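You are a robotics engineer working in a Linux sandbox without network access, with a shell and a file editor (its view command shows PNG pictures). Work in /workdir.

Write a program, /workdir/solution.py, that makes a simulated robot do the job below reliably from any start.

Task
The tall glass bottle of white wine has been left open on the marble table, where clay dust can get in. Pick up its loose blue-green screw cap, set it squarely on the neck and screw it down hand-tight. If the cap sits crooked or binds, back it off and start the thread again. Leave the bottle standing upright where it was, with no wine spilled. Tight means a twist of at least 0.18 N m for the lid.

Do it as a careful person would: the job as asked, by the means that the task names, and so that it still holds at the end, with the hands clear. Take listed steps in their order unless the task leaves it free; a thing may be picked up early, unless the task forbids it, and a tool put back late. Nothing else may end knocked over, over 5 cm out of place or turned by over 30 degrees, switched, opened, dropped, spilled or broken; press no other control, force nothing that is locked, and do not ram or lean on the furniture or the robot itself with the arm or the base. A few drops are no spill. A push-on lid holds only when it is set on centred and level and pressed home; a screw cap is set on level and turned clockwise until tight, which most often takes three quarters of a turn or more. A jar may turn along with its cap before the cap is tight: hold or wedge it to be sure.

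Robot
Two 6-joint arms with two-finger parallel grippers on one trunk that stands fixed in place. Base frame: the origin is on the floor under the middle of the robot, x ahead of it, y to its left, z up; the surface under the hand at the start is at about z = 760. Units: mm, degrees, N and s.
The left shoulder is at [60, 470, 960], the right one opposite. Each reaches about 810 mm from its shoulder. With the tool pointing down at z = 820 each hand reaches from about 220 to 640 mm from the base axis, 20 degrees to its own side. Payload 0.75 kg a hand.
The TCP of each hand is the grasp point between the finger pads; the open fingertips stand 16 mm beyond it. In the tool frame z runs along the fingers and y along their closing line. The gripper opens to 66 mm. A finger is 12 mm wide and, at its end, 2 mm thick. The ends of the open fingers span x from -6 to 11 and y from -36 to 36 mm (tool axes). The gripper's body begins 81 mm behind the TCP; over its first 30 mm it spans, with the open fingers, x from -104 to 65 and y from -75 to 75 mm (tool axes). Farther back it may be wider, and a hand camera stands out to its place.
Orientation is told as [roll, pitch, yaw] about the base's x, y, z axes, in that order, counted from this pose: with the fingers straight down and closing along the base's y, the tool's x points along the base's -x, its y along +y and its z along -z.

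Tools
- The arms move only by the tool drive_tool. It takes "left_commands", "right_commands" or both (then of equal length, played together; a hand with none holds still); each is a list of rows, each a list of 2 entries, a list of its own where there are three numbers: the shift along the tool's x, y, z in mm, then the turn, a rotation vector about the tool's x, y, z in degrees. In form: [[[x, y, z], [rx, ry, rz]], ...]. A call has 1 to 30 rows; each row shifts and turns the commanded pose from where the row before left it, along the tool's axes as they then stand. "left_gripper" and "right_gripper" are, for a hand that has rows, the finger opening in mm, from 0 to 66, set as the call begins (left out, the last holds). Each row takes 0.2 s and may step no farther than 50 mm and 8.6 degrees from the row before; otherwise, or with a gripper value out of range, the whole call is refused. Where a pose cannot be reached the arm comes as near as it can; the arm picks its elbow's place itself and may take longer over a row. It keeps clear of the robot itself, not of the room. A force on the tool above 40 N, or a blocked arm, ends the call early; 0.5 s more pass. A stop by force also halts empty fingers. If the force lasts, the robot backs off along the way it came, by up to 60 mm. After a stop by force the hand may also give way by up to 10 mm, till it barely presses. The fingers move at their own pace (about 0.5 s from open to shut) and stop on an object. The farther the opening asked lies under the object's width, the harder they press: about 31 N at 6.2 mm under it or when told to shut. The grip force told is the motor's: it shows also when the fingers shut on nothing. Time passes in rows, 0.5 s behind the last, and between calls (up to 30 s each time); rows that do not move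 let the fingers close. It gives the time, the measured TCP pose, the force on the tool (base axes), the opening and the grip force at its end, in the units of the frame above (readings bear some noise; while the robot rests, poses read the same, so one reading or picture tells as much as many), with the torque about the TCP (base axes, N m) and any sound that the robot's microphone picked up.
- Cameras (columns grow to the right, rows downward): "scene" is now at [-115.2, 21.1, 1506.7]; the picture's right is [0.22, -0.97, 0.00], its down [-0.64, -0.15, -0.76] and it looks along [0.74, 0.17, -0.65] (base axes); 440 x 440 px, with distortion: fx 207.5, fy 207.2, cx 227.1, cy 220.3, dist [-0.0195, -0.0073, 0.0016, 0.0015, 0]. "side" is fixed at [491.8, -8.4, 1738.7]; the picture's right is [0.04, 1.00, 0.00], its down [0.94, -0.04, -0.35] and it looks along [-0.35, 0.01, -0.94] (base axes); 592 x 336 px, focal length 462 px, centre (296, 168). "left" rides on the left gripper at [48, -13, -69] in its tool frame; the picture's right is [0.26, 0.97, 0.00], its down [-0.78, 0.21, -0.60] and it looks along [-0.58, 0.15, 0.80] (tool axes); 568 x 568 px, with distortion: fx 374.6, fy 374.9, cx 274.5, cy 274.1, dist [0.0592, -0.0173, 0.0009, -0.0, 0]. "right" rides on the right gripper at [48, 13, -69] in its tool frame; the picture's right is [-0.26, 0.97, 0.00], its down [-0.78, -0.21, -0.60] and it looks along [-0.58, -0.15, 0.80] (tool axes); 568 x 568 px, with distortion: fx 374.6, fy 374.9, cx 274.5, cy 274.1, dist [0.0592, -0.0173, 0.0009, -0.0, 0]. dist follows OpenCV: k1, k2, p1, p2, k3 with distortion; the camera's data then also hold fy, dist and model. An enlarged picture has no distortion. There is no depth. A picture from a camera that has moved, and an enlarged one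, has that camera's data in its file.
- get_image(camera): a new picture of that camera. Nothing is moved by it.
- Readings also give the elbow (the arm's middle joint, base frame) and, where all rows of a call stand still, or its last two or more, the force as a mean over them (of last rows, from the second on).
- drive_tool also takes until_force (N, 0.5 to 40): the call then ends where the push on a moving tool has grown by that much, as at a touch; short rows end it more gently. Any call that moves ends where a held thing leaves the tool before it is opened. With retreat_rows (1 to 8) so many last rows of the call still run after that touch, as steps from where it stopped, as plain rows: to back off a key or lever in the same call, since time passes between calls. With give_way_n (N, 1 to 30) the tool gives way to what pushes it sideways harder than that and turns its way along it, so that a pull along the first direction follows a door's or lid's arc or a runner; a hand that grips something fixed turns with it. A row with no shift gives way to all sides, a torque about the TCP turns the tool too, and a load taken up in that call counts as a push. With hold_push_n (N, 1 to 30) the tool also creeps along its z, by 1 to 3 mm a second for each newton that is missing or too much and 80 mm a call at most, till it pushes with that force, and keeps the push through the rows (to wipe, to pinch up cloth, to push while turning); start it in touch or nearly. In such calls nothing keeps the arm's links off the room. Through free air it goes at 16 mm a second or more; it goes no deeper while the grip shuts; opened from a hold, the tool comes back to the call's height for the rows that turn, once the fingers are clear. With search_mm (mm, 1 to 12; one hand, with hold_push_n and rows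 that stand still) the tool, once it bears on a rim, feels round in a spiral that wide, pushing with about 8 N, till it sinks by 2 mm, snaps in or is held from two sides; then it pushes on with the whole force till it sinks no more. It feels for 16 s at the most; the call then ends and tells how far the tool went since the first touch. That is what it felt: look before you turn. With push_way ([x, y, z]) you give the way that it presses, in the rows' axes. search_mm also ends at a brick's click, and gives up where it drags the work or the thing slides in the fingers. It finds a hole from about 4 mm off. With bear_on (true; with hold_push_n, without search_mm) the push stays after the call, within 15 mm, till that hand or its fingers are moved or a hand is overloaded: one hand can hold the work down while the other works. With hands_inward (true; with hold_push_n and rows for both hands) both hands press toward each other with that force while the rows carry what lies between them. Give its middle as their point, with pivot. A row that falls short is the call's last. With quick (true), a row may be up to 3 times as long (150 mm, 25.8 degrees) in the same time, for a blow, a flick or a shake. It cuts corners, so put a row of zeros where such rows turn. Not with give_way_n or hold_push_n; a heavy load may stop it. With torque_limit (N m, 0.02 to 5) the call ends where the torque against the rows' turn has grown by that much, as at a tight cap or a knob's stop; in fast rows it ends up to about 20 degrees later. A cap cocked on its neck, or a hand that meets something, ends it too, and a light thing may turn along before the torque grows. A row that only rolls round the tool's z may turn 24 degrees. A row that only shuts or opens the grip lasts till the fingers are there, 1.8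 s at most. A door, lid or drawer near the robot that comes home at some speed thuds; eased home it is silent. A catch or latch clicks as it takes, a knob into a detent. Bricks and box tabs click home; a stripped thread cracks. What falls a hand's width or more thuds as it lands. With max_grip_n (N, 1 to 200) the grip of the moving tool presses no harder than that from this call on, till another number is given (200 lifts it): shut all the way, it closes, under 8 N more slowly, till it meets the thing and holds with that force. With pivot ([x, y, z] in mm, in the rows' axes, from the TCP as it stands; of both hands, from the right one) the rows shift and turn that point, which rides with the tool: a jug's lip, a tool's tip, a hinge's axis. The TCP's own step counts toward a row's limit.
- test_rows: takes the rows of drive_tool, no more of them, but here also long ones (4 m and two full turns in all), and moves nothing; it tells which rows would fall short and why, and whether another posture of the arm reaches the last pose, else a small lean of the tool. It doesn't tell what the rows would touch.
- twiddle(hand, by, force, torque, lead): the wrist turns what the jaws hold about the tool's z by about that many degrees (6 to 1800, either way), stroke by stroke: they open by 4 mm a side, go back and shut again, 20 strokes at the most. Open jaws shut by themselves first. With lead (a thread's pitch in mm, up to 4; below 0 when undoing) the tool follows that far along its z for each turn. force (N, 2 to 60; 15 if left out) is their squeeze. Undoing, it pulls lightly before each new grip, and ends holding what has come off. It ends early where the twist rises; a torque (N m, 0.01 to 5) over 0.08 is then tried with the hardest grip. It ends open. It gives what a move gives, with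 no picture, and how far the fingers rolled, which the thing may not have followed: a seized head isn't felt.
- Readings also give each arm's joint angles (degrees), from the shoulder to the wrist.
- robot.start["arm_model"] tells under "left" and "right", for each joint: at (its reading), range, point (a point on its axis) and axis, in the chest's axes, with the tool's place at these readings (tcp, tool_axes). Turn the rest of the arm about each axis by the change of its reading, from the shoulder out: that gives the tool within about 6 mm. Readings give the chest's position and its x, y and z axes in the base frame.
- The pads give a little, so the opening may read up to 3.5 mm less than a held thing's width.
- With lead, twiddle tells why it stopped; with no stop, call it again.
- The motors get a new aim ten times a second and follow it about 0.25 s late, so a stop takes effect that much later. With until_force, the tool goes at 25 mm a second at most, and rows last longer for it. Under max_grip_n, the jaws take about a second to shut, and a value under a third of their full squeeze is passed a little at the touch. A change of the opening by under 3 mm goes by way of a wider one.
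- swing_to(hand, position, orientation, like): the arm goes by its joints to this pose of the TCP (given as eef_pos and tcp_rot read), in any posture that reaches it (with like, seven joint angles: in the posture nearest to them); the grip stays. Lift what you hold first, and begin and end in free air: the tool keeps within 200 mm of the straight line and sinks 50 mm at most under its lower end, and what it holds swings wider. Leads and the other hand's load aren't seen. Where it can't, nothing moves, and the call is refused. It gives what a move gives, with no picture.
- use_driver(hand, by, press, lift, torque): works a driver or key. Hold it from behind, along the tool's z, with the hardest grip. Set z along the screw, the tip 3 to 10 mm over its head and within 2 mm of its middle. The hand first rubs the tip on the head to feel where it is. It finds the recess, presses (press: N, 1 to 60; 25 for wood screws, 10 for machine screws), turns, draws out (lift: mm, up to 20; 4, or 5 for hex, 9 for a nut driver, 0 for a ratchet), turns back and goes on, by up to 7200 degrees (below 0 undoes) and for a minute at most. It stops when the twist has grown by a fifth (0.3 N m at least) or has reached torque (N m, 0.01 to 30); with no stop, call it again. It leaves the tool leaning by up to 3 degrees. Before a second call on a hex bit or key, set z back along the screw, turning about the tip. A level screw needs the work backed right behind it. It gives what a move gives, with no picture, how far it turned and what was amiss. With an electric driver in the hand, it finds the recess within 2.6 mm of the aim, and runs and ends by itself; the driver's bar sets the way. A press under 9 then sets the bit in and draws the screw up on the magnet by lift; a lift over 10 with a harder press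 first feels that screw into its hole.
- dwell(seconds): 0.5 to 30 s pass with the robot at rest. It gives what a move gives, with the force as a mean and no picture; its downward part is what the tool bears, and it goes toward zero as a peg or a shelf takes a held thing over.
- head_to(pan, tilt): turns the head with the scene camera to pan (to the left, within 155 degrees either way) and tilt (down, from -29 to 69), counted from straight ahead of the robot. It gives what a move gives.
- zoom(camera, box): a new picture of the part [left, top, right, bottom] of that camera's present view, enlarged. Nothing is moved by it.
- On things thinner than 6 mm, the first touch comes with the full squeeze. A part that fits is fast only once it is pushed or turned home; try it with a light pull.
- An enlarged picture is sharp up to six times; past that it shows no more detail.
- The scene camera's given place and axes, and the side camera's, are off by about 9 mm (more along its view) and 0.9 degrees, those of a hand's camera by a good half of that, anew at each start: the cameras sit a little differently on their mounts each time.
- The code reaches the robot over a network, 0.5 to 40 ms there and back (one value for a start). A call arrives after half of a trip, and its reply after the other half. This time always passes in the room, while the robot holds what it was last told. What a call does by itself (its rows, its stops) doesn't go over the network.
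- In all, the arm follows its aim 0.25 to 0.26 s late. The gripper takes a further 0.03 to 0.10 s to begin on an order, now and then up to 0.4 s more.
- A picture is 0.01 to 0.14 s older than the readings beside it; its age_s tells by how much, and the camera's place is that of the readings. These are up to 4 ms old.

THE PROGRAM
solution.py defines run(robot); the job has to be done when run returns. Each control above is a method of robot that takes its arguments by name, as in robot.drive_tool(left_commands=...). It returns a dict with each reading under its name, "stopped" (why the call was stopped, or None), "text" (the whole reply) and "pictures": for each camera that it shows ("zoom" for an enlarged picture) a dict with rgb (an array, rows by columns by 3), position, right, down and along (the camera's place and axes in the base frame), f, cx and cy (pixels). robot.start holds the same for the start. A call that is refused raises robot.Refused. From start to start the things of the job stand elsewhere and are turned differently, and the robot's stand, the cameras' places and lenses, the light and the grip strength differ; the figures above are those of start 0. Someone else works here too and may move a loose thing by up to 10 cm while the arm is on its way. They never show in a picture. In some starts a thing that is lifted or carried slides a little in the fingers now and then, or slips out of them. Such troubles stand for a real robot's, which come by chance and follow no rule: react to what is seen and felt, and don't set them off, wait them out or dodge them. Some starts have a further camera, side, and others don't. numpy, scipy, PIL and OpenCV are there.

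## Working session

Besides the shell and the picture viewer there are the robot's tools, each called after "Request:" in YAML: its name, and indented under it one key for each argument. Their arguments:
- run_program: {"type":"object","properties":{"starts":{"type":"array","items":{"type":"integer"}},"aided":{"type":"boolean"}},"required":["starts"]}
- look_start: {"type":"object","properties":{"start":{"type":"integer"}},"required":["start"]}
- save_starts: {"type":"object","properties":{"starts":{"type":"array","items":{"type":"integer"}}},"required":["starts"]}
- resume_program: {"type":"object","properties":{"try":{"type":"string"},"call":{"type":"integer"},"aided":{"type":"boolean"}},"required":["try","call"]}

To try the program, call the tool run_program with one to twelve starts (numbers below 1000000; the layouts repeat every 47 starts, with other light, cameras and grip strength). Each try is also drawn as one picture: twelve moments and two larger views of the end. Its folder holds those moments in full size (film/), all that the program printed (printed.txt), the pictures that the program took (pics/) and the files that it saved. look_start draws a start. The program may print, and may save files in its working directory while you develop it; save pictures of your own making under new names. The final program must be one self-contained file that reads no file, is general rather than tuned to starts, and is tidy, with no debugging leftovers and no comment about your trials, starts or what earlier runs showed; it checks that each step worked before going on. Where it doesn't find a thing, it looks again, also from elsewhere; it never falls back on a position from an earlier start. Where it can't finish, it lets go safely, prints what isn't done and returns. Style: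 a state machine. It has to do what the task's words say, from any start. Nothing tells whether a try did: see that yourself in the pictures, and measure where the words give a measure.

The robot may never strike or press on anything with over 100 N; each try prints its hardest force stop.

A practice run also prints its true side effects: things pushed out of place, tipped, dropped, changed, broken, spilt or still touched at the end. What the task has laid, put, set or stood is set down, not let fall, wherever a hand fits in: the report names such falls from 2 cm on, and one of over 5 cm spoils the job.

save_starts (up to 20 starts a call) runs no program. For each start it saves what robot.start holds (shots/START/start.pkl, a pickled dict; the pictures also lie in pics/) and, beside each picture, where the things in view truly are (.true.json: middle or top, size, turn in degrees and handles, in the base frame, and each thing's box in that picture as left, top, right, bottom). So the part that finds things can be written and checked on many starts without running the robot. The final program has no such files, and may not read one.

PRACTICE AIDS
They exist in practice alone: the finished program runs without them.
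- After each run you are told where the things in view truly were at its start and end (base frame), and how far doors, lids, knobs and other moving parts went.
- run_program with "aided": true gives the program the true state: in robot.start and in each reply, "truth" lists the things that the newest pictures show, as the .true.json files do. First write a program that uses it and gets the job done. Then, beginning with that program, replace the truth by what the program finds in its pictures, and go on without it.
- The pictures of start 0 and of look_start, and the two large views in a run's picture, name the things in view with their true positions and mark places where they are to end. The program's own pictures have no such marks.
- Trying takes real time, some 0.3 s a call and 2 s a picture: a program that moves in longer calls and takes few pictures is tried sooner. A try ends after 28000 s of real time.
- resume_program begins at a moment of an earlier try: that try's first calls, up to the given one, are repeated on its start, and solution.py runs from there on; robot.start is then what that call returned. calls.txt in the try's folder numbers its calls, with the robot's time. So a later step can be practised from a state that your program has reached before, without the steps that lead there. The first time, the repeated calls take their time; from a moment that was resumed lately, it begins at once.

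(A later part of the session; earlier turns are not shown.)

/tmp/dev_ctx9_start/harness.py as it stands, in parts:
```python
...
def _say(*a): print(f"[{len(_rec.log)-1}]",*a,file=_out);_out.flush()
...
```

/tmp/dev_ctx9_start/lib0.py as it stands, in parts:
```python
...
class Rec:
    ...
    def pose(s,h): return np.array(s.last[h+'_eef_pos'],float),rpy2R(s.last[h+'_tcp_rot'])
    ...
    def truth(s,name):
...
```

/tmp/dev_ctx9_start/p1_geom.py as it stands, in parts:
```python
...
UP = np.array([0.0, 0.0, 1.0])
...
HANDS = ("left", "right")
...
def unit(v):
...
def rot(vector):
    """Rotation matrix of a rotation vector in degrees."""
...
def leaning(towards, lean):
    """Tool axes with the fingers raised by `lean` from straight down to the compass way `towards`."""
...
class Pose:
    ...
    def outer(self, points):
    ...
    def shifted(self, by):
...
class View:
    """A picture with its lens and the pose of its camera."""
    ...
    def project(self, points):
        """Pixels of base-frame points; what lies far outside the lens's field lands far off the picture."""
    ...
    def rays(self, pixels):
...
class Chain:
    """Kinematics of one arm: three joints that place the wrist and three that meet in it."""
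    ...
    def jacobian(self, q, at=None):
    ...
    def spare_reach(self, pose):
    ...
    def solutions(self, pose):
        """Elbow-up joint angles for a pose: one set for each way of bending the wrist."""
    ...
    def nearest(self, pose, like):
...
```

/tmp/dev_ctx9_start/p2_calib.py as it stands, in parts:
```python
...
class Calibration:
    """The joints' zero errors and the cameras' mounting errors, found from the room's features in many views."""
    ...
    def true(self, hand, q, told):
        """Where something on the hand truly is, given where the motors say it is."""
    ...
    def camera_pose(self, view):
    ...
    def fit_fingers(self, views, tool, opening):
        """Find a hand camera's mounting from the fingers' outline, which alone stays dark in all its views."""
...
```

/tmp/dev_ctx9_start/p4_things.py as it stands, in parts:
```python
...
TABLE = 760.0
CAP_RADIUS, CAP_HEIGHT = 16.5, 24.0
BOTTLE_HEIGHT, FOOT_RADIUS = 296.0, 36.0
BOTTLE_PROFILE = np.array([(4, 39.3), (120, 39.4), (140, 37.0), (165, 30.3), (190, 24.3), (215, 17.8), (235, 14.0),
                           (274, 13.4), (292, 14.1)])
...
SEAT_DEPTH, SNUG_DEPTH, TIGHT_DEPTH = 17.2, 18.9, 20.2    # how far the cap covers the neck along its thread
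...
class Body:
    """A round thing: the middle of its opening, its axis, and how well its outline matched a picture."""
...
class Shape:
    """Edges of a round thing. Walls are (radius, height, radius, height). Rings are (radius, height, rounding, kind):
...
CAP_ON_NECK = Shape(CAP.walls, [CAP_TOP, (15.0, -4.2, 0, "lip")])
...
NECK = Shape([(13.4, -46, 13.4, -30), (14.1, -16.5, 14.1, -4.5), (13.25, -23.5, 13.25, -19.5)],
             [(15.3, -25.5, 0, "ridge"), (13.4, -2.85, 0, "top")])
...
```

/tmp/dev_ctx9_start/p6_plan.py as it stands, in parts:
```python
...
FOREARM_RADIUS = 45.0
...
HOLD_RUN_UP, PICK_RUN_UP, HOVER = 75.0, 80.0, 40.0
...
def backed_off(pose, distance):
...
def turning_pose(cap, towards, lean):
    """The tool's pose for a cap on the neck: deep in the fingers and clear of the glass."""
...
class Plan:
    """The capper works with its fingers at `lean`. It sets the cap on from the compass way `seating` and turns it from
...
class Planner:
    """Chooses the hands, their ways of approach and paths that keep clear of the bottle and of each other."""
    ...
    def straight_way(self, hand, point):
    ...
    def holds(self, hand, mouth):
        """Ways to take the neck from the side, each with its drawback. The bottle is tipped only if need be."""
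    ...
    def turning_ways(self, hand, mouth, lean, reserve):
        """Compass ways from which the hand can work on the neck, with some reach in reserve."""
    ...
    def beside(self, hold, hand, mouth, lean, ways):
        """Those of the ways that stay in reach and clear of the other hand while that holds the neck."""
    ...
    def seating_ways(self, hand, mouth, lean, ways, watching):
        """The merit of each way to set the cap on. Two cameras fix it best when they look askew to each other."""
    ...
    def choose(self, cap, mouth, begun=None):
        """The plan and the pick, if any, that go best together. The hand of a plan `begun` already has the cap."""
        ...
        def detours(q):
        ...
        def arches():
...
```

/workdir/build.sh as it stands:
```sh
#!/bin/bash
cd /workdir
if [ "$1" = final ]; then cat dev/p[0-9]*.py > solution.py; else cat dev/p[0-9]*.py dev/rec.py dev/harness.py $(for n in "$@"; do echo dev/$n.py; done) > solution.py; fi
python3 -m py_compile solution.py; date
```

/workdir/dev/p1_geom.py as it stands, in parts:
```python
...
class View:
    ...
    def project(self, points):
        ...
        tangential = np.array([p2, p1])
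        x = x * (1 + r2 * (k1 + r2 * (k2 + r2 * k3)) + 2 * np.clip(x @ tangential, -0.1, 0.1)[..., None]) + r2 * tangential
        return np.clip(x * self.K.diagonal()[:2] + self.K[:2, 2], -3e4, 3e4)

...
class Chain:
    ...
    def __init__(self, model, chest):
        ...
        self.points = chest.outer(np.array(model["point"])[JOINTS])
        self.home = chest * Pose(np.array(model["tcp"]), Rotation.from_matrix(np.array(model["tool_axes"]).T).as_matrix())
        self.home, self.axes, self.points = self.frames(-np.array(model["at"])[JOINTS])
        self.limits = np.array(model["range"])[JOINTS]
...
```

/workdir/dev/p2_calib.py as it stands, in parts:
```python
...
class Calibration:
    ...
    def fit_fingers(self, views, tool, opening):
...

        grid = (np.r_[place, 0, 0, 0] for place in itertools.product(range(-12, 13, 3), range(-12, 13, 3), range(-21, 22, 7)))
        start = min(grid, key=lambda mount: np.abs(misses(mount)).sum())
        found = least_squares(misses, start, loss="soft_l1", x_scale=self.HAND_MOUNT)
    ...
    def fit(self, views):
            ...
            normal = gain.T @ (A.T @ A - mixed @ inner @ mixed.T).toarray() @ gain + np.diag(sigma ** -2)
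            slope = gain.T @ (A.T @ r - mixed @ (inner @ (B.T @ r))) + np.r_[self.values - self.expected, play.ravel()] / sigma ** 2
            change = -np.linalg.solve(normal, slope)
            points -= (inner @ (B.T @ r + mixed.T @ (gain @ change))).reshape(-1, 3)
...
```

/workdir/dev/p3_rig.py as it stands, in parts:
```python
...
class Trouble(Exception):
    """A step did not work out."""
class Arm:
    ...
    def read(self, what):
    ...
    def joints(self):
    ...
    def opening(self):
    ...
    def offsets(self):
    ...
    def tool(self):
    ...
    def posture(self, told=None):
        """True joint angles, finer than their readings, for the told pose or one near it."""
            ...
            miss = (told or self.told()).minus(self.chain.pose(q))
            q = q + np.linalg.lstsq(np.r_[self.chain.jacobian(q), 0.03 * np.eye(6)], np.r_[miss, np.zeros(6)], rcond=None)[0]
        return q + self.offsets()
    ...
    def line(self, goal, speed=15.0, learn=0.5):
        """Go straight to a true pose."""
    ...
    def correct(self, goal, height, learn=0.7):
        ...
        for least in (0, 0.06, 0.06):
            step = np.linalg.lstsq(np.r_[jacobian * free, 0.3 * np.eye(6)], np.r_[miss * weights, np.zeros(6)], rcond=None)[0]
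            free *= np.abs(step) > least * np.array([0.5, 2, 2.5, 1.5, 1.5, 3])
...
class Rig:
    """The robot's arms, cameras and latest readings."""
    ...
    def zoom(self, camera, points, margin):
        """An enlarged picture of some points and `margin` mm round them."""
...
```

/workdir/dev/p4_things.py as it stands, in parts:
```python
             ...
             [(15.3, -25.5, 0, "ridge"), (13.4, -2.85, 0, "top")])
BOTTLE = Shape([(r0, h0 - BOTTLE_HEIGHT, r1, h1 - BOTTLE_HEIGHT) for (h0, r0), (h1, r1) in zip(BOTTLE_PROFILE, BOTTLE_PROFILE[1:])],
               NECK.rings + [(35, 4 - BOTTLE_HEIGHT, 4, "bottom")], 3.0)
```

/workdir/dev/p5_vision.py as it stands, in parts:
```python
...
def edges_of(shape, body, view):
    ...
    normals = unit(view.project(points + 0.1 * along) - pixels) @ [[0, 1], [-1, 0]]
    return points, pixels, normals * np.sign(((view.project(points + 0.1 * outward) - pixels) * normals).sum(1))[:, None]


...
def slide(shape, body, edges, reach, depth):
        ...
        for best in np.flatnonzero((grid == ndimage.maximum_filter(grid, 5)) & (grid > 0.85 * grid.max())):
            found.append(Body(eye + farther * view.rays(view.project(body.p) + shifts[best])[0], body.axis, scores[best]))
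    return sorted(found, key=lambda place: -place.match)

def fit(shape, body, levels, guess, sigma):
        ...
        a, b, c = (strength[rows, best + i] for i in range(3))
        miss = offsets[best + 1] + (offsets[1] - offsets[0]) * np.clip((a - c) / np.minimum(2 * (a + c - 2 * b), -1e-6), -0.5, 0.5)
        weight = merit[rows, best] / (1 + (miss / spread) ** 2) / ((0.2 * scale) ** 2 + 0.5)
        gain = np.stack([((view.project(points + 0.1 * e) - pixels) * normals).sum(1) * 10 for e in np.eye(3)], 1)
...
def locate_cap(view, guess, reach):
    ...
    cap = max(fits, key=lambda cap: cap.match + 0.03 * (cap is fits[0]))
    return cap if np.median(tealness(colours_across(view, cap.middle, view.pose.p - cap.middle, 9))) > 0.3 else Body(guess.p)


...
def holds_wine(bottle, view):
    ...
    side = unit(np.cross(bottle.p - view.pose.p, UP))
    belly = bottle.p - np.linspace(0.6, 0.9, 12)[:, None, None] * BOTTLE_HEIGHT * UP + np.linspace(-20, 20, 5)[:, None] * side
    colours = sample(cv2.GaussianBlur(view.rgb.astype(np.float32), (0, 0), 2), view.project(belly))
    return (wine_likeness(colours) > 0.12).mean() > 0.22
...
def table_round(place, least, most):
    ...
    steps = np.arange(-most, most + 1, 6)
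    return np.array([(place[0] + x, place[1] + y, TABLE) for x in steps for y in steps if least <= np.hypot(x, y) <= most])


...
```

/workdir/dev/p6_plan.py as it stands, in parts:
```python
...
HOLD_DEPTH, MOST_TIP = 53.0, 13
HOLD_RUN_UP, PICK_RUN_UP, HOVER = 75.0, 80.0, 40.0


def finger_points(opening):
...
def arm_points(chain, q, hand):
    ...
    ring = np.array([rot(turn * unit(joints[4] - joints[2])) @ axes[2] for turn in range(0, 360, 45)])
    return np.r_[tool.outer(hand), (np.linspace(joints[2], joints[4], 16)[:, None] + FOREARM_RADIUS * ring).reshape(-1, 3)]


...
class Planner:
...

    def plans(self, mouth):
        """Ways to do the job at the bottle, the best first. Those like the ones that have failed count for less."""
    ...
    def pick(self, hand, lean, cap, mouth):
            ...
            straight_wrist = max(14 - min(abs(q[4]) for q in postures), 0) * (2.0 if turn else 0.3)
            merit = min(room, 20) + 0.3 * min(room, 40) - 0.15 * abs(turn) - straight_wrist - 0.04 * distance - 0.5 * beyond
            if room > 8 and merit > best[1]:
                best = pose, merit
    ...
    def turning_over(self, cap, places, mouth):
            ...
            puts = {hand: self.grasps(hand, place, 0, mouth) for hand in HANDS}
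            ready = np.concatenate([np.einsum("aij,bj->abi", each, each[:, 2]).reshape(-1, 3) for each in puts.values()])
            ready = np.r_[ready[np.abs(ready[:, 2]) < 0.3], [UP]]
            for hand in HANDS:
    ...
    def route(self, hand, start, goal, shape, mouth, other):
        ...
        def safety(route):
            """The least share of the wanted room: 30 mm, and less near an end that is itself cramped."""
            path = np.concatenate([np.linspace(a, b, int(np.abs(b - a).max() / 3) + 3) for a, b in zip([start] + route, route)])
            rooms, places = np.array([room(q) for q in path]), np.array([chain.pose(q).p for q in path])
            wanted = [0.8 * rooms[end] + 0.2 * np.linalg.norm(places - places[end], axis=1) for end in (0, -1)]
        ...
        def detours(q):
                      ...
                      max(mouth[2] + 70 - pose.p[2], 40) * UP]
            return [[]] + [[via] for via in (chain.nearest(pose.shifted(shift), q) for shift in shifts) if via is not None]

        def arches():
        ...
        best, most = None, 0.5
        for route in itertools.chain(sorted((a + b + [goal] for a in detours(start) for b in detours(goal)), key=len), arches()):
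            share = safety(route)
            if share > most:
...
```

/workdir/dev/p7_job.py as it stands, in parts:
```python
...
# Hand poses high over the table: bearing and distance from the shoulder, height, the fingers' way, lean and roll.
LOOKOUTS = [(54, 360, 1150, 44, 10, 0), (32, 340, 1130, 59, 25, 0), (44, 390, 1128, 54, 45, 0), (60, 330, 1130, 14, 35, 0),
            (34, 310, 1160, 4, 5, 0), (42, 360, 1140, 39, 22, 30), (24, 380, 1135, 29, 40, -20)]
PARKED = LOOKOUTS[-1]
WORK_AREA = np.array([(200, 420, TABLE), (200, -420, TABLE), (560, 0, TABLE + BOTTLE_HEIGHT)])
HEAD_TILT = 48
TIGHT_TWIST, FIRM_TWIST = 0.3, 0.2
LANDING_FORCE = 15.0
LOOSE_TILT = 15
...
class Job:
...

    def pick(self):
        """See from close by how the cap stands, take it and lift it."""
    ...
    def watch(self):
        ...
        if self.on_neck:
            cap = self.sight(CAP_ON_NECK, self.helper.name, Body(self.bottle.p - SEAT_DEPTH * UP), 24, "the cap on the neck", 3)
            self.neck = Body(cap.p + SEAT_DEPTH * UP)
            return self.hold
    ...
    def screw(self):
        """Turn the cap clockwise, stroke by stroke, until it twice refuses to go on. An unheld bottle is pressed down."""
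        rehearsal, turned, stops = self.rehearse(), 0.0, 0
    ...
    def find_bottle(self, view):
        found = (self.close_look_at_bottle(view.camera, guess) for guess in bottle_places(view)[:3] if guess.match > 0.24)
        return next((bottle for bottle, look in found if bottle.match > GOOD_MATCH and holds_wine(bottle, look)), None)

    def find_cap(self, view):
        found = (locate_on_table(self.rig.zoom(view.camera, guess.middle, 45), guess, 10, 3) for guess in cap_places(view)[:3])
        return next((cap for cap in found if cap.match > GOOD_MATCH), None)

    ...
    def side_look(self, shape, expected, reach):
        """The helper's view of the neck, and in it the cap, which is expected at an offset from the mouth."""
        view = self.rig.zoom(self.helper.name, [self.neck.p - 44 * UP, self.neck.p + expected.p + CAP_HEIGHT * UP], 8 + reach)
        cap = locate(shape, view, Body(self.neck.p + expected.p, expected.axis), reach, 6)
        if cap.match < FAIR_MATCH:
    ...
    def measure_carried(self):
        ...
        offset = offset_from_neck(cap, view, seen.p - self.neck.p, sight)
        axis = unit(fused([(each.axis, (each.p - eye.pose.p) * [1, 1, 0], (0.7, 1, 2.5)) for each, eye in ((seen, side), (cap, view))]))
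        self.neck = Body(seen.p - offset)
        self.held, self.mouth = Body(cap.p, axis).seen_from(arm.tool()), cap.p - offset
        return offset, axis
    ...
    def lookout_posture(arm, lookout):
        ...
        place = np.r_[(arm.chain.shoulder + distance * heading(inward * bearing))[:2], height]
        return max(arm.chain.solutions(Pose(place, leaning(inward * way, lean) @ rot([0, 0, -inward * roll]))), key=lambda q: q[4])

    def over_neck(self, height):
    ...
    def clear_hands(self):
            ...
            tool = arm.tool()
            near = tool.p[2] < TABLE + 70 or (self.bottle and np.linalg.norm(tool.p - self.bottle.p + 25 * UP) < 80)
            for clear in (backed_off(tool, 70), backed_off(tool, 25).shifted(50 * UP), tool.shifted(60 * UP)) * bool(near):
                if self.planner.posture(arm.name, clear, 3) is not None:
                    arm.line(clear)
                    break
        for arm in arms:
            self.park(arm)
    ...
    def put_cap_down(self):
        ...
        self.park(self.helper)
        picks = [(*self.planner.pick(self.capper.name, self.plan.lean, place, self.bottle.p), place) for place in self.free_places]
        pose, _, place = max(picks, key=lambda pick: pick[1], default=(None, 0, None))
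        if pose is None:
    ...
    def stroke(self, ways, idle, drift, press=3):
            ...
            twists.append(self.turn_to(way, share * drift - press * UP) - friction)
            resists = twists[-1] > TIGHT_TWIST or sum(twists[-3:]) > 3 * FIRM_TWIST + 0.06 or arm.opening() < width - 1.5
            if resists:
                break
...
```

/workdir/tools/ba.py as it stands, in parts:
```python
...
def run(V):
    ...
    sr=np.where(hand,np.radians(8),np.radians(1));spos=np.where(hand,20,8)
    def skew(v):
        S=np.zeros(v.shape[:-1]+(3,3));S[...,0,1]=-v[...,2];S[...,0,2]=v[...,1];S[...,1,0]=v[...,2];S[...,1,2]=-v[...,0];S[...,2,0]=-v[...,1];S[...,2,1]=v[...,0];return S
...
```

```bash
cd /workdir && python3 - <<'E'
exec(open('tools/ed.py').read())
g=Ed('p1_geom')
g.s='''"""Screw the loose cap onto the open wine bottle.

One hand, the capper, takes the cap from the table, sets it on the neck and turns it. The other, the helper, lends its
camera for a side view of the neck and then holds the bottle. The class Job at the end is the state machine; before it
come the geometry, the self-calibration, the arms, the things' shapes, the vision and the planning.
Units: mm, degrees, N and N m.
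"""

'''+g.s;g.save()
g.rep('''        x = x * (1 + r2 * (k1 + r2 * (k2 + r2 * k3)) + 2 * np.clip(x @ tangential, -0.1, 0.1)[..., None]) + r2 * tangential
''','''        radial = 1 + r2 * (k1 + r2 * (k2 + r2 * k3))
        x = x * (radial + 2 * np.clip(x @ tangential, -0.1, 0.1)[..., None]) + r2 * tangential
''')
g.rep('''        self.home = chest * Pose(np.array(model["tcp"]), Rotation.from_matrix(np.array(model["tool_axes"]).T).as_matrix())
''','''        tool_axes = Rotation.from_matrix(np.array(model["tool_axes"]).T).as_matrix()
        self.home = chest * Pose(np.array(model["tcp"]), tool_axes)
''')
g.rep('''def skew(v):''','''def damped_solve(matrix, target, damping):
    """The least-squares solution of a linear system, kept small where the system hardly fixes it."""
    size = matrix.shape[1]
    return np.linalg.lstsq(np.r_[matrix, damping * np.eye(size)], np.r_[target, np.zeros(size)], rcond=None)[0]


def skew(v):''')
c=Ed('p2_calib')
c.rep('''        grid = (np.r_[place, 0, 0, 0] for place in itertools.product(range(-12, 13, 3), range(-12, 13, 3), range(-21, 22, 7)))
        start = min(grid, key=''','''        places = itertools.product(range(-12, 13, 3), range(-12, 13, 3), range(-21, 22, 7))
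        start = min((np.r_[place, 0, 0, 0] for place in places), key=''')
c.rep('''            slope = gain.T @ (A.T @ r - mixed @ (inner @ (B.T @ r))) + np.r_[self.values - self.expected, play.ravel()] / sigma ** 2
''','''            strayed = np.r_[self.values - self.expected, play.ravel()]
            slope = gain.T @ (A.T @ r - mixed @ (inner @ (B.T @ r))) + strayed / sigma ** 2
''')
r=Ed('p3_rig')
r.rep('''q + np.linalg.lstsq(np.r_[self.chain.jacobian(q), 0.03 * np.eye(6)], np.r_[miss, np.zeros(6)], rcond=None)[0]''','''q + damped_solve(self.chain.jacobian(q), miss, 0.03)''')
r.rep('''np.linalg.lstsq(np.r_[jacobian * free, 0.3 * np.eye(6)], np.r_[miss * weights, np.zeros(6)], rcond=None)[0]''','''damped_solve(jacobian * free, miss * weights, 0.3)''')
t=Ed('p4_things')
t.rep('''BOTTLE = Shape([(r0, h0 - BOTTLE_HEIGHT, r1, h1 - BOTTLE_HEIGHT) for (h0, r0), (h1, r1) in zip(BOTTLE_PROFILE, BOTTLE_PROFILE[1:])],
               NECK.rings + [(35, 4 - BOTTLE_HEIGHT, 4, "bottom")], 3.0)''','''BOTTLE_WALLS = [(r0, h0 - BOTTLE_HEIGHT, r1, h1 - BOTTLE_HEIGHT)
                for (h0, r0), (h1, r1) in zip(BOTTLE_PROFILE, BOTTLE_PROFILE[1:])]
BOTTLE = Shape(BOTTLE_WALLS, NECK.rings + [(35, 4 - BOTTLE_HEIGHT, 4, "bottom")], 3.0)''')
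v=Ed('p5_vision')
v.rep('''    return points, pixels, normals * np.sign(((view.project(points + 0.1 * outward) - pixels) * normals).sum(1))[:, None]
''','''    facing = ((view.project(points + 0.1 * outward) - pixels) * normals).sum(1)
    return points, pixels, normals * np.sign(facing)[:, None]
''')
v.rep('''            found.append(Body(eye + farther * view.rays(view.project(body.p) + shifts[best])[0], body.axis, scores[best]))
''','''            ray = view.rays(view.project(body.p) + shifts[best])[0]
            found.append(Body(eye + farther * ray, body.axis, scores[best]))
''')
v.rep('''        miss = offsets[best + 1] + (offsets[1] - offsets[0]) * np.clip((a - c) / np.minimum(2 * (a + c - 2 * b), -1e-6), -0.5, 0.5)
''','''        summit = np.clip((a - c) / np.minimum(2 * (a + c - 2 * b), -1e-6), -0.5, 0.5)
        miss = offsets[best + 1] + (offsets[1] - offsets[0]) * summit
''')
v.rep('''    return cap if np.median(tealness(colours_across(view, cap.middle, view.pose.p - cap.middle, 9))) > 0.3 else Body(guess.p)
''','''    teal = tealness(colours_across(view, cap.middle, view.pose.p - cap.middle, 9))
    return cap if np.median(teal) > 0.3 else Body(guess.p)
''')
v.rep('''    belly = bottle.p - np.linspace(0.6, 0.9, 12)[:, None, None] * BOTTLE_HEIGHT * UP + np.linspace(-20, 20, 5)[:, None] * side
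''','''    core = bottle.p - np.outer(np.linspace(0.6, 0.9, 12) * BOTTLE_HEIGHT, UP)
    belly = core[:, None] + np.outer(np.linspace(-20, 20, 5), side)
''')
v.rep('''    return np.array([(place[0] + x, place[1] + y, TABLE) for x in steps for y in steps if least <= np.hypot(x, y) <= most])
''','''    ring = [(x, y, 0) for x in steps for y in steps if least <= np.hypot(x, y) <= most]
    return np.r_[place[:2], TABLE] + ring
''')
p=Ed('p6_plan')
p.rep('''    return np.r_[tool.outer(hand), (np.linspace(joints[2], joints[4], 16)[:, None] + FOREARM_RADIUS * ring).reshape(-1, 3)]
''','''    forearm = np.linspace(joints[2], joints[4], 16)[:, None] + FOREARM_RADIUS * ring
    return np.r_[tool.outer(hand), forearm.reshape(-1, 3)]
''')
p.cut('''    def plans(self, mouth):''','''    def pick(self''','''    def strokes(self, hand, mouth, lean, ways):
        """Unbroken runs of 25 to 50 degrees among the ways, clockwise, each with its merit."""
        for (i, low), (j, high) in itertools.combinations(enumerate(ways), 2):
            if 5 <= j - i <= 10 and high - low < 5 * (j - i) + 1:
                skewed = abs((low + high) / 2 - self.straight_way(hand, mouth))
                spare = min(self.chains[hand].spare_reach(turning_pose(mouth, way, lean)) for way in (low, high))
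                yield (high, low), high - low - 0.2 * skewed + 0.2 * min(spare, 70)

    def plans(self, mouth):
        """Ways to do the job at the bottle, the best first. Those like the ones that have failed count for less."""
        found = []
        for (capper, helper), (lean, reserve) in itertools.product((HANDS, HANDS[::-1]), LEANS_AND_RESERVES):
            ways = self.turning_ways(capper, mouth, lean, reserve)
            for hold, drawback in [*self.holds(helper, mouth), (None, 100)]:
                free = list(self.beside(hold, capper, mouth, lean, ways)) if hold else ways
                watching = hold[0] if hold else self.straight_way(helper, mouth)
                seatings = self.seating_ways(capper, mouth, lean, free, watching)
                drawback += lean - 15 - reserve + sum(3 + 4 * np.allclose(old.hold or 0, hold or 0, atol=6)
                                                      for old in self.failed[1:] if old.capper == capper)
                for stroke, merit in self.strokes(capper, mouth, lean, free):
                    within = [way for way in seatings if stroke[1] <= way <= stroke[0]]
                    if within:
                        seating = max(within, key=seatings.get)
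                        found.append(Plan(capper, helper, lean, seating, stroke, hold, merit - drawback))
        return sorted(found, key=lambda plan: -plan.merit)

''')
p.rep('''HOLD_RUN_UP, PICK_RUN_UP, HOVER = 75.0, 80.0, 40.0
''','''HOLD_RUN_UP, PICK_RUN_UP, HOVER = 75.0, 80.0, 40.0
LEANS_AND_RESERVES = (45, 30), (53, 30), (53, 10)    # of the capper's fingers, and of its arm's reach
''')
p.rep('''            merit = min(room, 20) + 0.3 * min(room, 40) - 0.15 * abs(turn) - straight_wrist - 0.04 * distance - 0.5 * beyond
''','''            drawback = 0.15 * abs(turn) + straight_wrist + 0.04 * distance + 0.5 * beyond
            merit = min(room, 20) + 0.3 * min(room, 40) - drawback
''')
p.rep('''            ready = np.concatenate([np.einsum("aij,bj->abi", each, each[:, 2]).reshape(-1, 3) for each in puts.values()])
''','''            ready = np.vstack([np.einsum("aij,bj->abi", each, each[:, 2]).reshape(-1, 3) for each in puts.values()])
''')
p.rep('''            path = np.concatenate([np.linspace(a, b, int(np.abs(b - a).max() / 3) + 3) for a, b in zip([start] + route, route)])
''','''            legs = zip([start] + route, route)
            path = np.concatenate([np.linspace(a, b, int(np.abs(b - a).max() / 3) + 3) for a, b in legs])
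''')
p.rep('''            return [[]] + [[via] for via in (chain.nearest(pose.shifted(shift), q) for shift in shifts) if via is not None]
''','''            vias = (chain.nearest(pose.shifted(shift), q) for shift in shifts)
            return [[]] + [[via] for via in vias if via is not None]
''')
p.rep('''        for route in itertools.chain(sorted((a + b + [goal] for a in detours(start) for b in detours(goal)), key=len), arches()):
''','''        plain = sorted((a + b + [goal] for a in detours(start) for b in detours(goal)), key=len)
        for route in itertools.chain(plain, arches()):
''')
j=Ed('p7_job')
j.rep('''LOOKOUTS = [(54, 360, 1150, 44, 10, 0), (32, 340, 1130, 59, 25, 0), (44, 390, 1128, 54, 45, 0), (60, 330, 1130, 14, 35, 0),
            (34, 310, 1160, 4, 5, 0), (42, 360, 1140, 39, 22, 30), (24, 380, 1135, 29, 40, -20)]''','''LOOKOUTS = [(54, 360, 1150, 44, 10, 0), (32, 340, 1130, 59, 25, 0), (44, 390, 1128, 54, 45, 0),
            (60, 330, 1130, 14, 35, 0), (34, 310, 1160, 4, 5, 0), (42, 360, 1140, 39, 22, 30),
            (24, 380, 1135, 29, 40, -20)]''')
j.rep('''            cap = self.sight(CAP_ON_NECK, self.helper.name, Body(self.bottle.p - SEAT_DEPTH * UP), 24, "the cap on the neck", 3)
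''','''            guess = Body(self.bottle.p - SEAT_DEPTH * UP)
            cap = self.sight(CAP_ON_NECK, self.helper.name, guess, 24, "the cap on the neck", 3)
''')
j.rep('''        """Turn the cap clockwise, stroke by stroke, until it twice refuses to go on. An unheld bottle is pressed down."""''','''        """Turn the cap clockwise, stroke by stroke, until it twice resists. An unheld bottle is pressed down."""''')
j.rep('''        found = (self.close_look_at_bottle(view.camera, guess) for guess in bottle_places(view)[:3] if guess.match > 0.24)
''','''        guesses = [guess for guess in bottle_places(view)[:3] if guess.match > 0.24]
        found = (self.close_look_at_bottle(view.camera, guess) for guess in guesses)
''')
j.rep('''        found = (locate_on_table(self.rig.zoom(view.camera, guess.middle, 45), guess, 10, 3) for guess in cap_places(view)[:3])
''','''        guesses = cap_places(view)[:3]
        found = (locate_on_table(self.rig.zoom(view.camera, guess.middle, 45), guess, 10, 3) for guess in guesses)
''')
j.rep('''        view = self.rig.zoom(self.helper.name, [self.neck.p - 44 * UP, self.neck.p + expected.p + CAP_HEIGHT * UP], 8 + reach)
''','''        ends = [self.neck.p - 44 * UP, self.neck.p + expected.p + CAP_HEIGHT * UP]
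        view = self.rig.zoom(self.helper.name, ends, 8 + reach)
''')
j.rep('''        axis = unit(fused([(each.axis, (each.p - eye.pose.p) * [1, 1, 0], (0.7, 1, 2.5)) for each, eye in ((seen, side), (cap, view))]))
''','''        axis = unit(fused([(each.axis, (each.p - eye.pose.p) * [1, 1, 0], (0.7, 1, 2.5))
                           for each, eye in ((seen, side), (cap, view))]))
''')
j.rep('''        return max(arm.chain.solutions(Pose(place, leaning(inward * way, lean) @ rot([0, 0, -inward * roll]))), key=lambda q: q[4])
''','''        pose = Pose(place, leaning(inward * way, lean) @ rot([0, 0, -inward * roll]))
        return max(arm.chain.solutions(pose), key=lambda q: q[4])
''')
j.rep('''            near = tool.p[2] < TABLE + 70 or (self.bottle and np.linalg.norm(tool.p - self.bottle.p + 25 * UP) < 80)
            for clear in (backed_off(tool, 70), backed_off(tool, 25).shifted(50 * UP), tool.shifted(60 * UP)) * bool(near):
                if self.planner.posture(arm.name, clear, 3) is not None:
                    arm.line(clear)
                    break
''','''            if tool.p[2] < TABLE + 70 or (self.bottle and np.linalg.norm(tool.p - self.bottle.p + 25 * UP) < 80):
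                for clear in (backed_off(tool, 70), backed_off(tool, 25).shifted(50 * UP), tool.shifted(60 * UP)):
                    if self.planner.posture(arm.name, clear, 3) is not None:
                        arm.line(clear)
                        break
''')
j.rep('''        picks = [(*self.planner.pick(self.capper.name, self.plan.lean, place, self.bottle.p), place) for place in self.free_places]
''','''        grasp = self.capper.name, self.plan.lean
        picks = [(*self.planner.pick(*grasp, place, self.bottle.p), place) for place in self.free_places]
''')
j.rep('''            resists = twists[-1] > TIGHT_TWIST or sum(twists[-3:]) > 3 * FIRM_TWIST + 0.06 or arm.opening() < width - 1.5
''','''            resists = twists[-1] > TIGHT_TWIST or sum(twists[-3:]) > 3 * FIRM_TWIST or arm.opening() < width - 1.5
''')
j.rep('TIGHT_TWIST, FIRM_TWIST = 0.3, 0.2\n','TIGHT_TWIST, FIRM_TWIST = 0.3, 0.22    # in one reading, and as the mean of three\n')
E
./build.sh final; awk 'length>120{print FILENAME":"FNR": "length": "$0}' dev/p*.py | cut -c1-200; cat tools/plantest.py | head -30
```

```text
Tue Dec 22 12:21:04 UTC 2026
exec(open('/workdir/tools/off.py').read())
import json
def truth_of(n):
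    out={}
    for f in glob.glob(f'/workdir/shots/{n}/pics/*.true.json'):
        j=json.load(open(f));j=j if isinstance(j,list) else j.get('things',j)
        for t in j: out.setdefault(t['name'],t)
    return out
if __name__=='__main__':
  for n in range(47):
    st=pickle.load(open(f'/workdir/shots/{n}/start.pkl','rb'));ch=chains_of(st);T=truth_of(n)
    B=np.r_[T['white wine bottle']['centre'][:2],1056.];C=np.array(T['lid']['centre']) if 'lid' in T else np.array([370,-70,772.])
    P=Planner(ch);t=time.time();plan,pose=P.choose(C,B);h=plan.capper
    sw=P.straight_way(h,B)
    print(n,B[:2],C[:2],h,plan.lean,'stroke',np.array(plan.stroke)-sw,plan.holder,plan.holder and round(plan.hold_way-P.straight_way(plan.holder,B)),plan.hold_lean,'merit %.0f'%plan.merit,'pick turn %.0f room %.0f'%(azimuth(pose.R[:,2])-P.straight_way(h,C),bottle_clearance(pose.outer(hand_points(66)),B)),'q',P.posture(h,pose)[3:].round(),P.posture(h,backed_off(pose,80))[3:].round(),'%.1fs'%(time.time()-t))
```

```bash
cd /workdir && cat > /tmp/cmp.py <<'E'
import glob,pickle,json,types,sys,numpy as np,cv2
def load(d,name):
    m=types.ModuleType(name);sys.modules[name]=m
    for f in sorted(glob.glob(d+'/p[0-9]*.py')): exec(compile(open(f).read(),f,'exec'),m.__dict__)
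    return m
A,B=load('/tmp/dev_ctx9_start','A'),load('/workdir/dev','B')
def truth_of(n):
    out={}
    for f in glob.glob(f'/workdir/shots/{n}/pics/*.true.json'):
        j=json.load(open(f));j=j if isinstance(j,list) else j.get('things',j)
        for t in j: out.setdefault(t['name'],t)
    return out
for n in (0,1,5,8,13,22,30,41):
    st=pickle.load(open(f'/workdir/shots/{n}/start.pkl','rb'));T=truth_of(n);res=[]
    for M in (A,B):
        chest=M.Pose(np.array(st['chest position']),np.array(st['chest axes']).T)
        ch={h:M.Chain(st['arm_model'][h],chest) for h in M.HANDS}
        b=np.r_[T['white wine bottle']['centre'][:2],1056.];c=np.array(T['lid']['centre']) if 'lid' in T else np.array([370,-70,772.])
        P=M.Planner(ch);plan,pose=P.choose(c,b)
        v=M.View('scene',st['pictures']['scene']);bp=M.bottle_places(v)[0];f=M.locate(M.BOTTLE,v,bp,14,0.5,3)
        res.append(np.r_[plan.lean,plan.seating,plan.stroke,plan.hold or (0,0,0),plan.merit,len(P.plans(b)),pose.p,pose.R.ravel(),f.p,f.match,M.holds_wine(f,v),M.table_round(c,42,90).sum(0)])
    print(n,np.abs(res[0]-res[1]).max())
E
python3 /tmp/cmp.py; sed -n 1,110p dev/p7_job.py
```

```text
0 0.0
1 0.0
5 0.0
8 0.0
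13 0.0
22 0.0
30 0.0
41 0.0


# ---------------------------------------------------------------- the job

# Hand poses high over the table: bearing and distance from the shoulder, height, the fingers' way, lean and roll.
LOOKOUTS = [(54, 360, 1150, 44, 10, 0), (32, 340, 1130, 59, 25, 0), (44, 390, 1128, 54, 45, 0),
            (60, 330, 1130, 14, 35, 0), (34, 310, 1160, 4, 5, 0), (42, 360, 1140, 39, 22, 30),
            (24, 380, 1135, 29, 40, -20)]
PARKED = LOOKOUTS[-1]
WORK_AREA = np.array([(200, 420, TABLE), (200, -420, TABLE), (560, 0, TABLE + BOTTLE_HEIGHT)])
HEAD_TILT = 48
TIGHT_TWIST, FIRM_TWIST = 0.3, 0.22    # in one reading, and as the mean of three
LANDING_FORCE = 15.0
LOOSE_TILT = 15
MOST_TURN = 620
MOST_CROWDING = 0.12
MOST_VISITS, MOST_BUMPS = 12, 1


class Job:
    """A state machine: each state is a method that does one step, checks it and returns the next state."""

    def __init__(self, robot):
        self.robot, self.rig = robot, Rig(robot)
        self.planner = Planner(self.rig.chains)
        self.bottle = self.cap = self.plan = self.capper = self.helper = None
        self.held = None      # the cap in the capper's tool frame, while that carries it
        self.neck = None      # the mouth where the helper's camera places it
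        self.mouth = None     # the mouth where the capper has to aim
        self.tip = 0.0        # how far the bottle is tipped toward the helper
        self.free_places = []
        self.on_neck = self.tight = False
        self.misses = []      # where the cap has landed on the rim, counted from the mouth
        self.aim = np.zeros(3)

    def run(self):
        state, visits = self.survey, Counter()
        while state:
            visits[state] += 1
            if visits[state] > MOST_VISITS or self.rig.bumps > MOST_BUMPS:
                state = self.give_up
            try:
                state = state()
            except (Trouble, self.robot.Refused) as trouble:
                print(f"{state.__name__}: {trouble}")
                state = self.recover

    # ------------------------------------------------------------ states

    def survey(self):
        """Look round the table with both hands, to learn how the arms and cameras truly stand."""
        rig, views = self.rig, []
        rig.turn_head(0, HEAD_TILT)
        for lookout in LOOKOUTS:
            rig.drive({arm: arm.aims([self.lookout_posture(arm, lookout)], 35)[0] for arm in rig.arms.values()})
            views += [rig.look(hand) for hand in HANDS]
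        for hand, arm in rig.arms.items():
            rig.calibration.fit_fingers([view for view in views if view.camera == hand], arm.told(), arm.opening())
        rig.calibration.fit(views + [rig.zoom("scene", (560, y, 830), 310) for y in (150, -150)])
        return self.find

    def find(self):
        """Find the bottle and the cap, with the head first and then with the hands from several places."""
        bottle = cap = None
        for view in self.search_views(*self.rig.arms.values()):
            bottle = bottle or self.find_bottle(view)
            cap = cap or self.find_cap(view) or (bottle and self.find_cap_on(bottle, view.camera))
            if not (bottle and cap):
                continue
            self.bottle, self.cap = bottle, cap
            self.on_neck = cap.p[2] > TABLE + BOTTLE_HEIGHT / 2
            self.free_places = free_places(view, bottle)[:12:3] + [cap.middle] * (not self.on_neck)
            if self.on_neck:
                return self.come_to_cap
            if crowding(view, cap, bottle) < MOST_CROWDING:
                return self.approach
        raise Trouble("no standing bottle is to be seen" if not bottle else
                      "the cap is not to be seen" if not cap else "the cap lies too close among other things")

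    def approach(self):
        """Bring the capper to the cap, or else the helper, to pass it on."""
        plan, pose = self.planner.choose(self.cap.middle, self.bottle.p)
        self.adopt(plan)
        if pose is None:
            self.lead_with(plan.helper)
            pose, _ = self.planner.pick(plan.helper, plan.lean, self.cap.middle, self.bottle.p)
        if pose is None:
            return self.turn_over
        self.move(self.capper, backed_off(pose, PICK_RUN_UP))
        return self.pick

    def pick(self):
        """See from close by how the cap stands, take it and lift it."""
        arm = self.capper
        guess, self.cap = self.cap, locate_on_table(self.rig.zoom(arm.name, self.cap.middle, 45), self.cap, 25)
        if self.cap.match < GOOD_MATCH or np.linalg.norm(self.cap.middle - guess.middle) > 40:
            raise Trouble("the cap on the table is not where it was")
        if self.cap.tilt > LOOSE_TILT or arm.name != self.plan.capper:
            return self.turn_over
        self.take_from_table(leaning(azimuth(arm.tool().R[:, 2]), self.plan.lean))
        return self.carry

    def turn_over(self):
        """Take a cap that has fallen over or stands awkwardly, and set it down upright, or nearer to that."""
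        self.clear_hands()
        hand, take, put, place = self.planner.turning_over(self.cap, self.free_places, self.bottle.p)
        self.lead_with(hand)
        self.move(self.capper, backed_off(pick_pose(self.cap.middle, take), PICK_RUN_UP))
        self.take_from_table(take)
        self.put_on_table(put, place)
```

```bash
cd /workdir && cat > /tmp/agree.py <<'E'
exec(open('/workdir/tools/off.py').read())
import os
for d in sorted(glob.glob('/workdir/runs/031_start*')+glob.glob('/workdir/runs/028_start*')):
    if not os.path.exists(d+'/log.pkl'): continue
    L=pickle.load(open(d+'/log.pkl','rb'))
    k0=[k for k,(n,a,r) in enumerate(L) if a.get('before')=='find'][0];L=L[:k0+1]
    for n,k,r in L:
        for c in (r.get('pictures') or {}).values():
            if isinstance(c['rgb'],bytes): c['rgb']=cv2.imdecode(np.frombuffer(c['rgb'],np.uint8),1)
    c=Calibration(chains_of(L[0][2]))
    V=[v for v in views_of(L) if v.k>0 and (L[v.k][0]=='get_image' and v.camera in HANDS or v.zoom)]
    for h in HANDS:
        own=[v for v in V if v.camera==h];c.fit_fingers(own,told(own[-1].last,h),own[-1].last[h+'_gripper_width'])
    for v in V: v.pose=c.camera_pose(v)
    t=time.time();n=c.fit(V);print(os.path.basename(d),n,'fingers',c.sigma[6]<1,c.sigma[18]<1,'%.1fs'%(time.time()-t))
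E
python3 /tmp/agree.py
```

```text
028_start129 [ 63  72  99  83 105  89  37  28  38  34 108 105  50  42  51  29] fingers True True 2.5s
028_start130 [ 75  38 133  63 110  61  40  42  46  33 138  69  64  50  41  40] fingers True True 1.9s
028_start131 [ 67  50  98  65  98  75  39  30  51  30 118  80  55  60  27  30] fingers True True 2.4s
028_start193 [ 77  39 102  44 109  47 105  79  43  21  91  48 122  77  25   9] fingers True True 2.7s
028_start99 [58 45 83 46 81 49 93 67 36 24 73 47 93 66 27 13] fingers True True 2.5s
031_start142 [ 95  61 108  89 109  85  49  23  39  52 119  92  54  64  30  25] fingers True True 2.6s
031_start143 [108  75 157 106 133  96  45  36  51  22 161 115  70  48  24  11] fingers True True 3.1s
031_start144 [ 83  51  92  82  90  72  36  39  39  28 101  97  62  58  34  25] fingers True True 2.7s
031_start145 [ 98  73 121  97 112  89  42  43  45  53 130  97  45  57  39  32] fingers True True 2.7s
031_start147 [ 92  89 105  96  90 100  34  67  27  35 109 103  55  55  41  32] fingers True True 3.1s
031_start148 [ 88  71 124  79 106  73  61  57  47  16 130  83  58  36  52  30] fingers True True 2.7s
031_start149 [ 68  82 121  79 125  78  33  57  39  42 132  87  46  51  39  40] fingers True True 2.2s
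031_start150 [ 76  49 109  45 111  41  42  35  41  30 119  54  42  36  34  31] fingers True True 1.9s
031_start151 [113  77 162 116 124 117  54  58  63  27 164 137  92  51  32  28] fingers True True 2.1s
031_start152 [116  53 139  65 125  54  62  39  52  35 157  68  80  66  35  27] fingers True True 2.1s
031_start153 [ 66  84  76 118  53 111  39  43  51  30  88 131  55  67  42  28] fingers True True 2.1s
031_start154 [ 69  81  94 100  80  96  36  23  47  24  97 115  52  57  53  37] fingers True True 2.4s
```

```bash
cd /workdir && python3 - <<'E'
exec(open('tools/ed.py').read())
j=Ed('p7_job')
j.rep('''        rig.calibration.fit(views + [rig.zoom("scene", (560, y, 830), 310) for y in (150, -150)])
        return self.find
''','''        agreeing = rig.calibration.fit(views + [rig.zoom("scene", (560, y, 830), 310) for y in (150, -150)])
        if np.median(agreeing) < FEWEST_SIGHTINGS:
            print("too few of the room's features agree between the pictures")
            return self.survey
        return self.find
''')
j.rep('''HEAD_TILT = 48
TIGHT_TWIST, FIRM_TWIST = 0.3, 0.22    # in one reading, and as the mean of three
LANDING_FORCE = 15.0
LOOSE_TILT = 15
MOST_TURN = 620
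MOST_CROWDING = 0.12
MOST_VISITS, MOST_BUMPS = 12, 1
''','''HEAD_TILT = 48
FEWEST_SIGHTINGS = 15                  # in a typical picture, for the calibration to be trusted
TIGHT_TWIST, FIRM_TWIST = 0.3, 0.22    # in one reading, and as the mean of three
LANDING_FORCE = 15.0
LOOSE_TILT = 15                        # beyond this a cap counts as fallen over or hanging askew
MOST_TURN = 620
MOST_CROWDING = 0.12
MOST_VISITS, MOST_BUMPS = 12, 1        # of any one state, and stops by force, before the job is given up
''')
j.rep('''            except (Trouble, self.robot.Refused) as trouble:
                print(f"{state.__name__}: {trouble}")''','''            except self.failures as trouble:
                print(f"{state.__name__}: {trouble}")''')
j.rep('''            except (Trouble, self.robot.Refused) as trouble:
                print(trouble)''','''            except self.failures as trouble:
                print(trouble)''')
j.rep('''        self.robot, self.rig = robot, Rig(robot)
''','''        self.rig, self.failures = Rig(robot), (Trouble, robot.Refused, np.linalg.LinAlgError)
''')
E
grep -n "self.robot" dev/p7_job.py dev/*.py | grep -v "^dev/p3\|^dev/p5" | cut -c1-150
cat > dev/redo.py <<'E'

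_rd={'n':0};_hold=Job.hold;_inspect=Job.inspect;_ctc=Job.come_to_cap
def _mode(self): return int(round(_rec.truth('white wine bottle')['centre'][1]))%2
def hold(self):
    if _mode(self)==0 and not _rd['n']:
        _rd['n']=1;_say('   INJECT trouble before hold');raise Trouble('injected')
    return _hold(self)
def come_to_cap(self):
    s=_ctc(self)
    if _rd['n']==1: _rd['n']=2;_say('   INJECT pluck');return self.pluck
    return s
def inspect(self):
    s=_inspect(self)
    if _mode(self)==1 and not _rd['n']:
        _rd['n']=3;_say('   INJECT binds');self.tight=False;return self.back_off
    return s
Job.hold,Job.come_to_cap,Job.inspect=hold,come_to_cap,inspect
E
./build.sh redo
```

```text
dev/cock.py:6:        by={4:(0,0),55:(3,0),67:(0,4),191:(-4,3),165:(6,0),91:(0,-7)}[round(self.robot.truth('white wine bottle')['centre'][1])]
dev/moved.py:6:        m=_MODES.get(round(self.robot.truth('white wine bottle')['centre'][1]))
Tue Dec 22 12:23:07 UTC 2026
```

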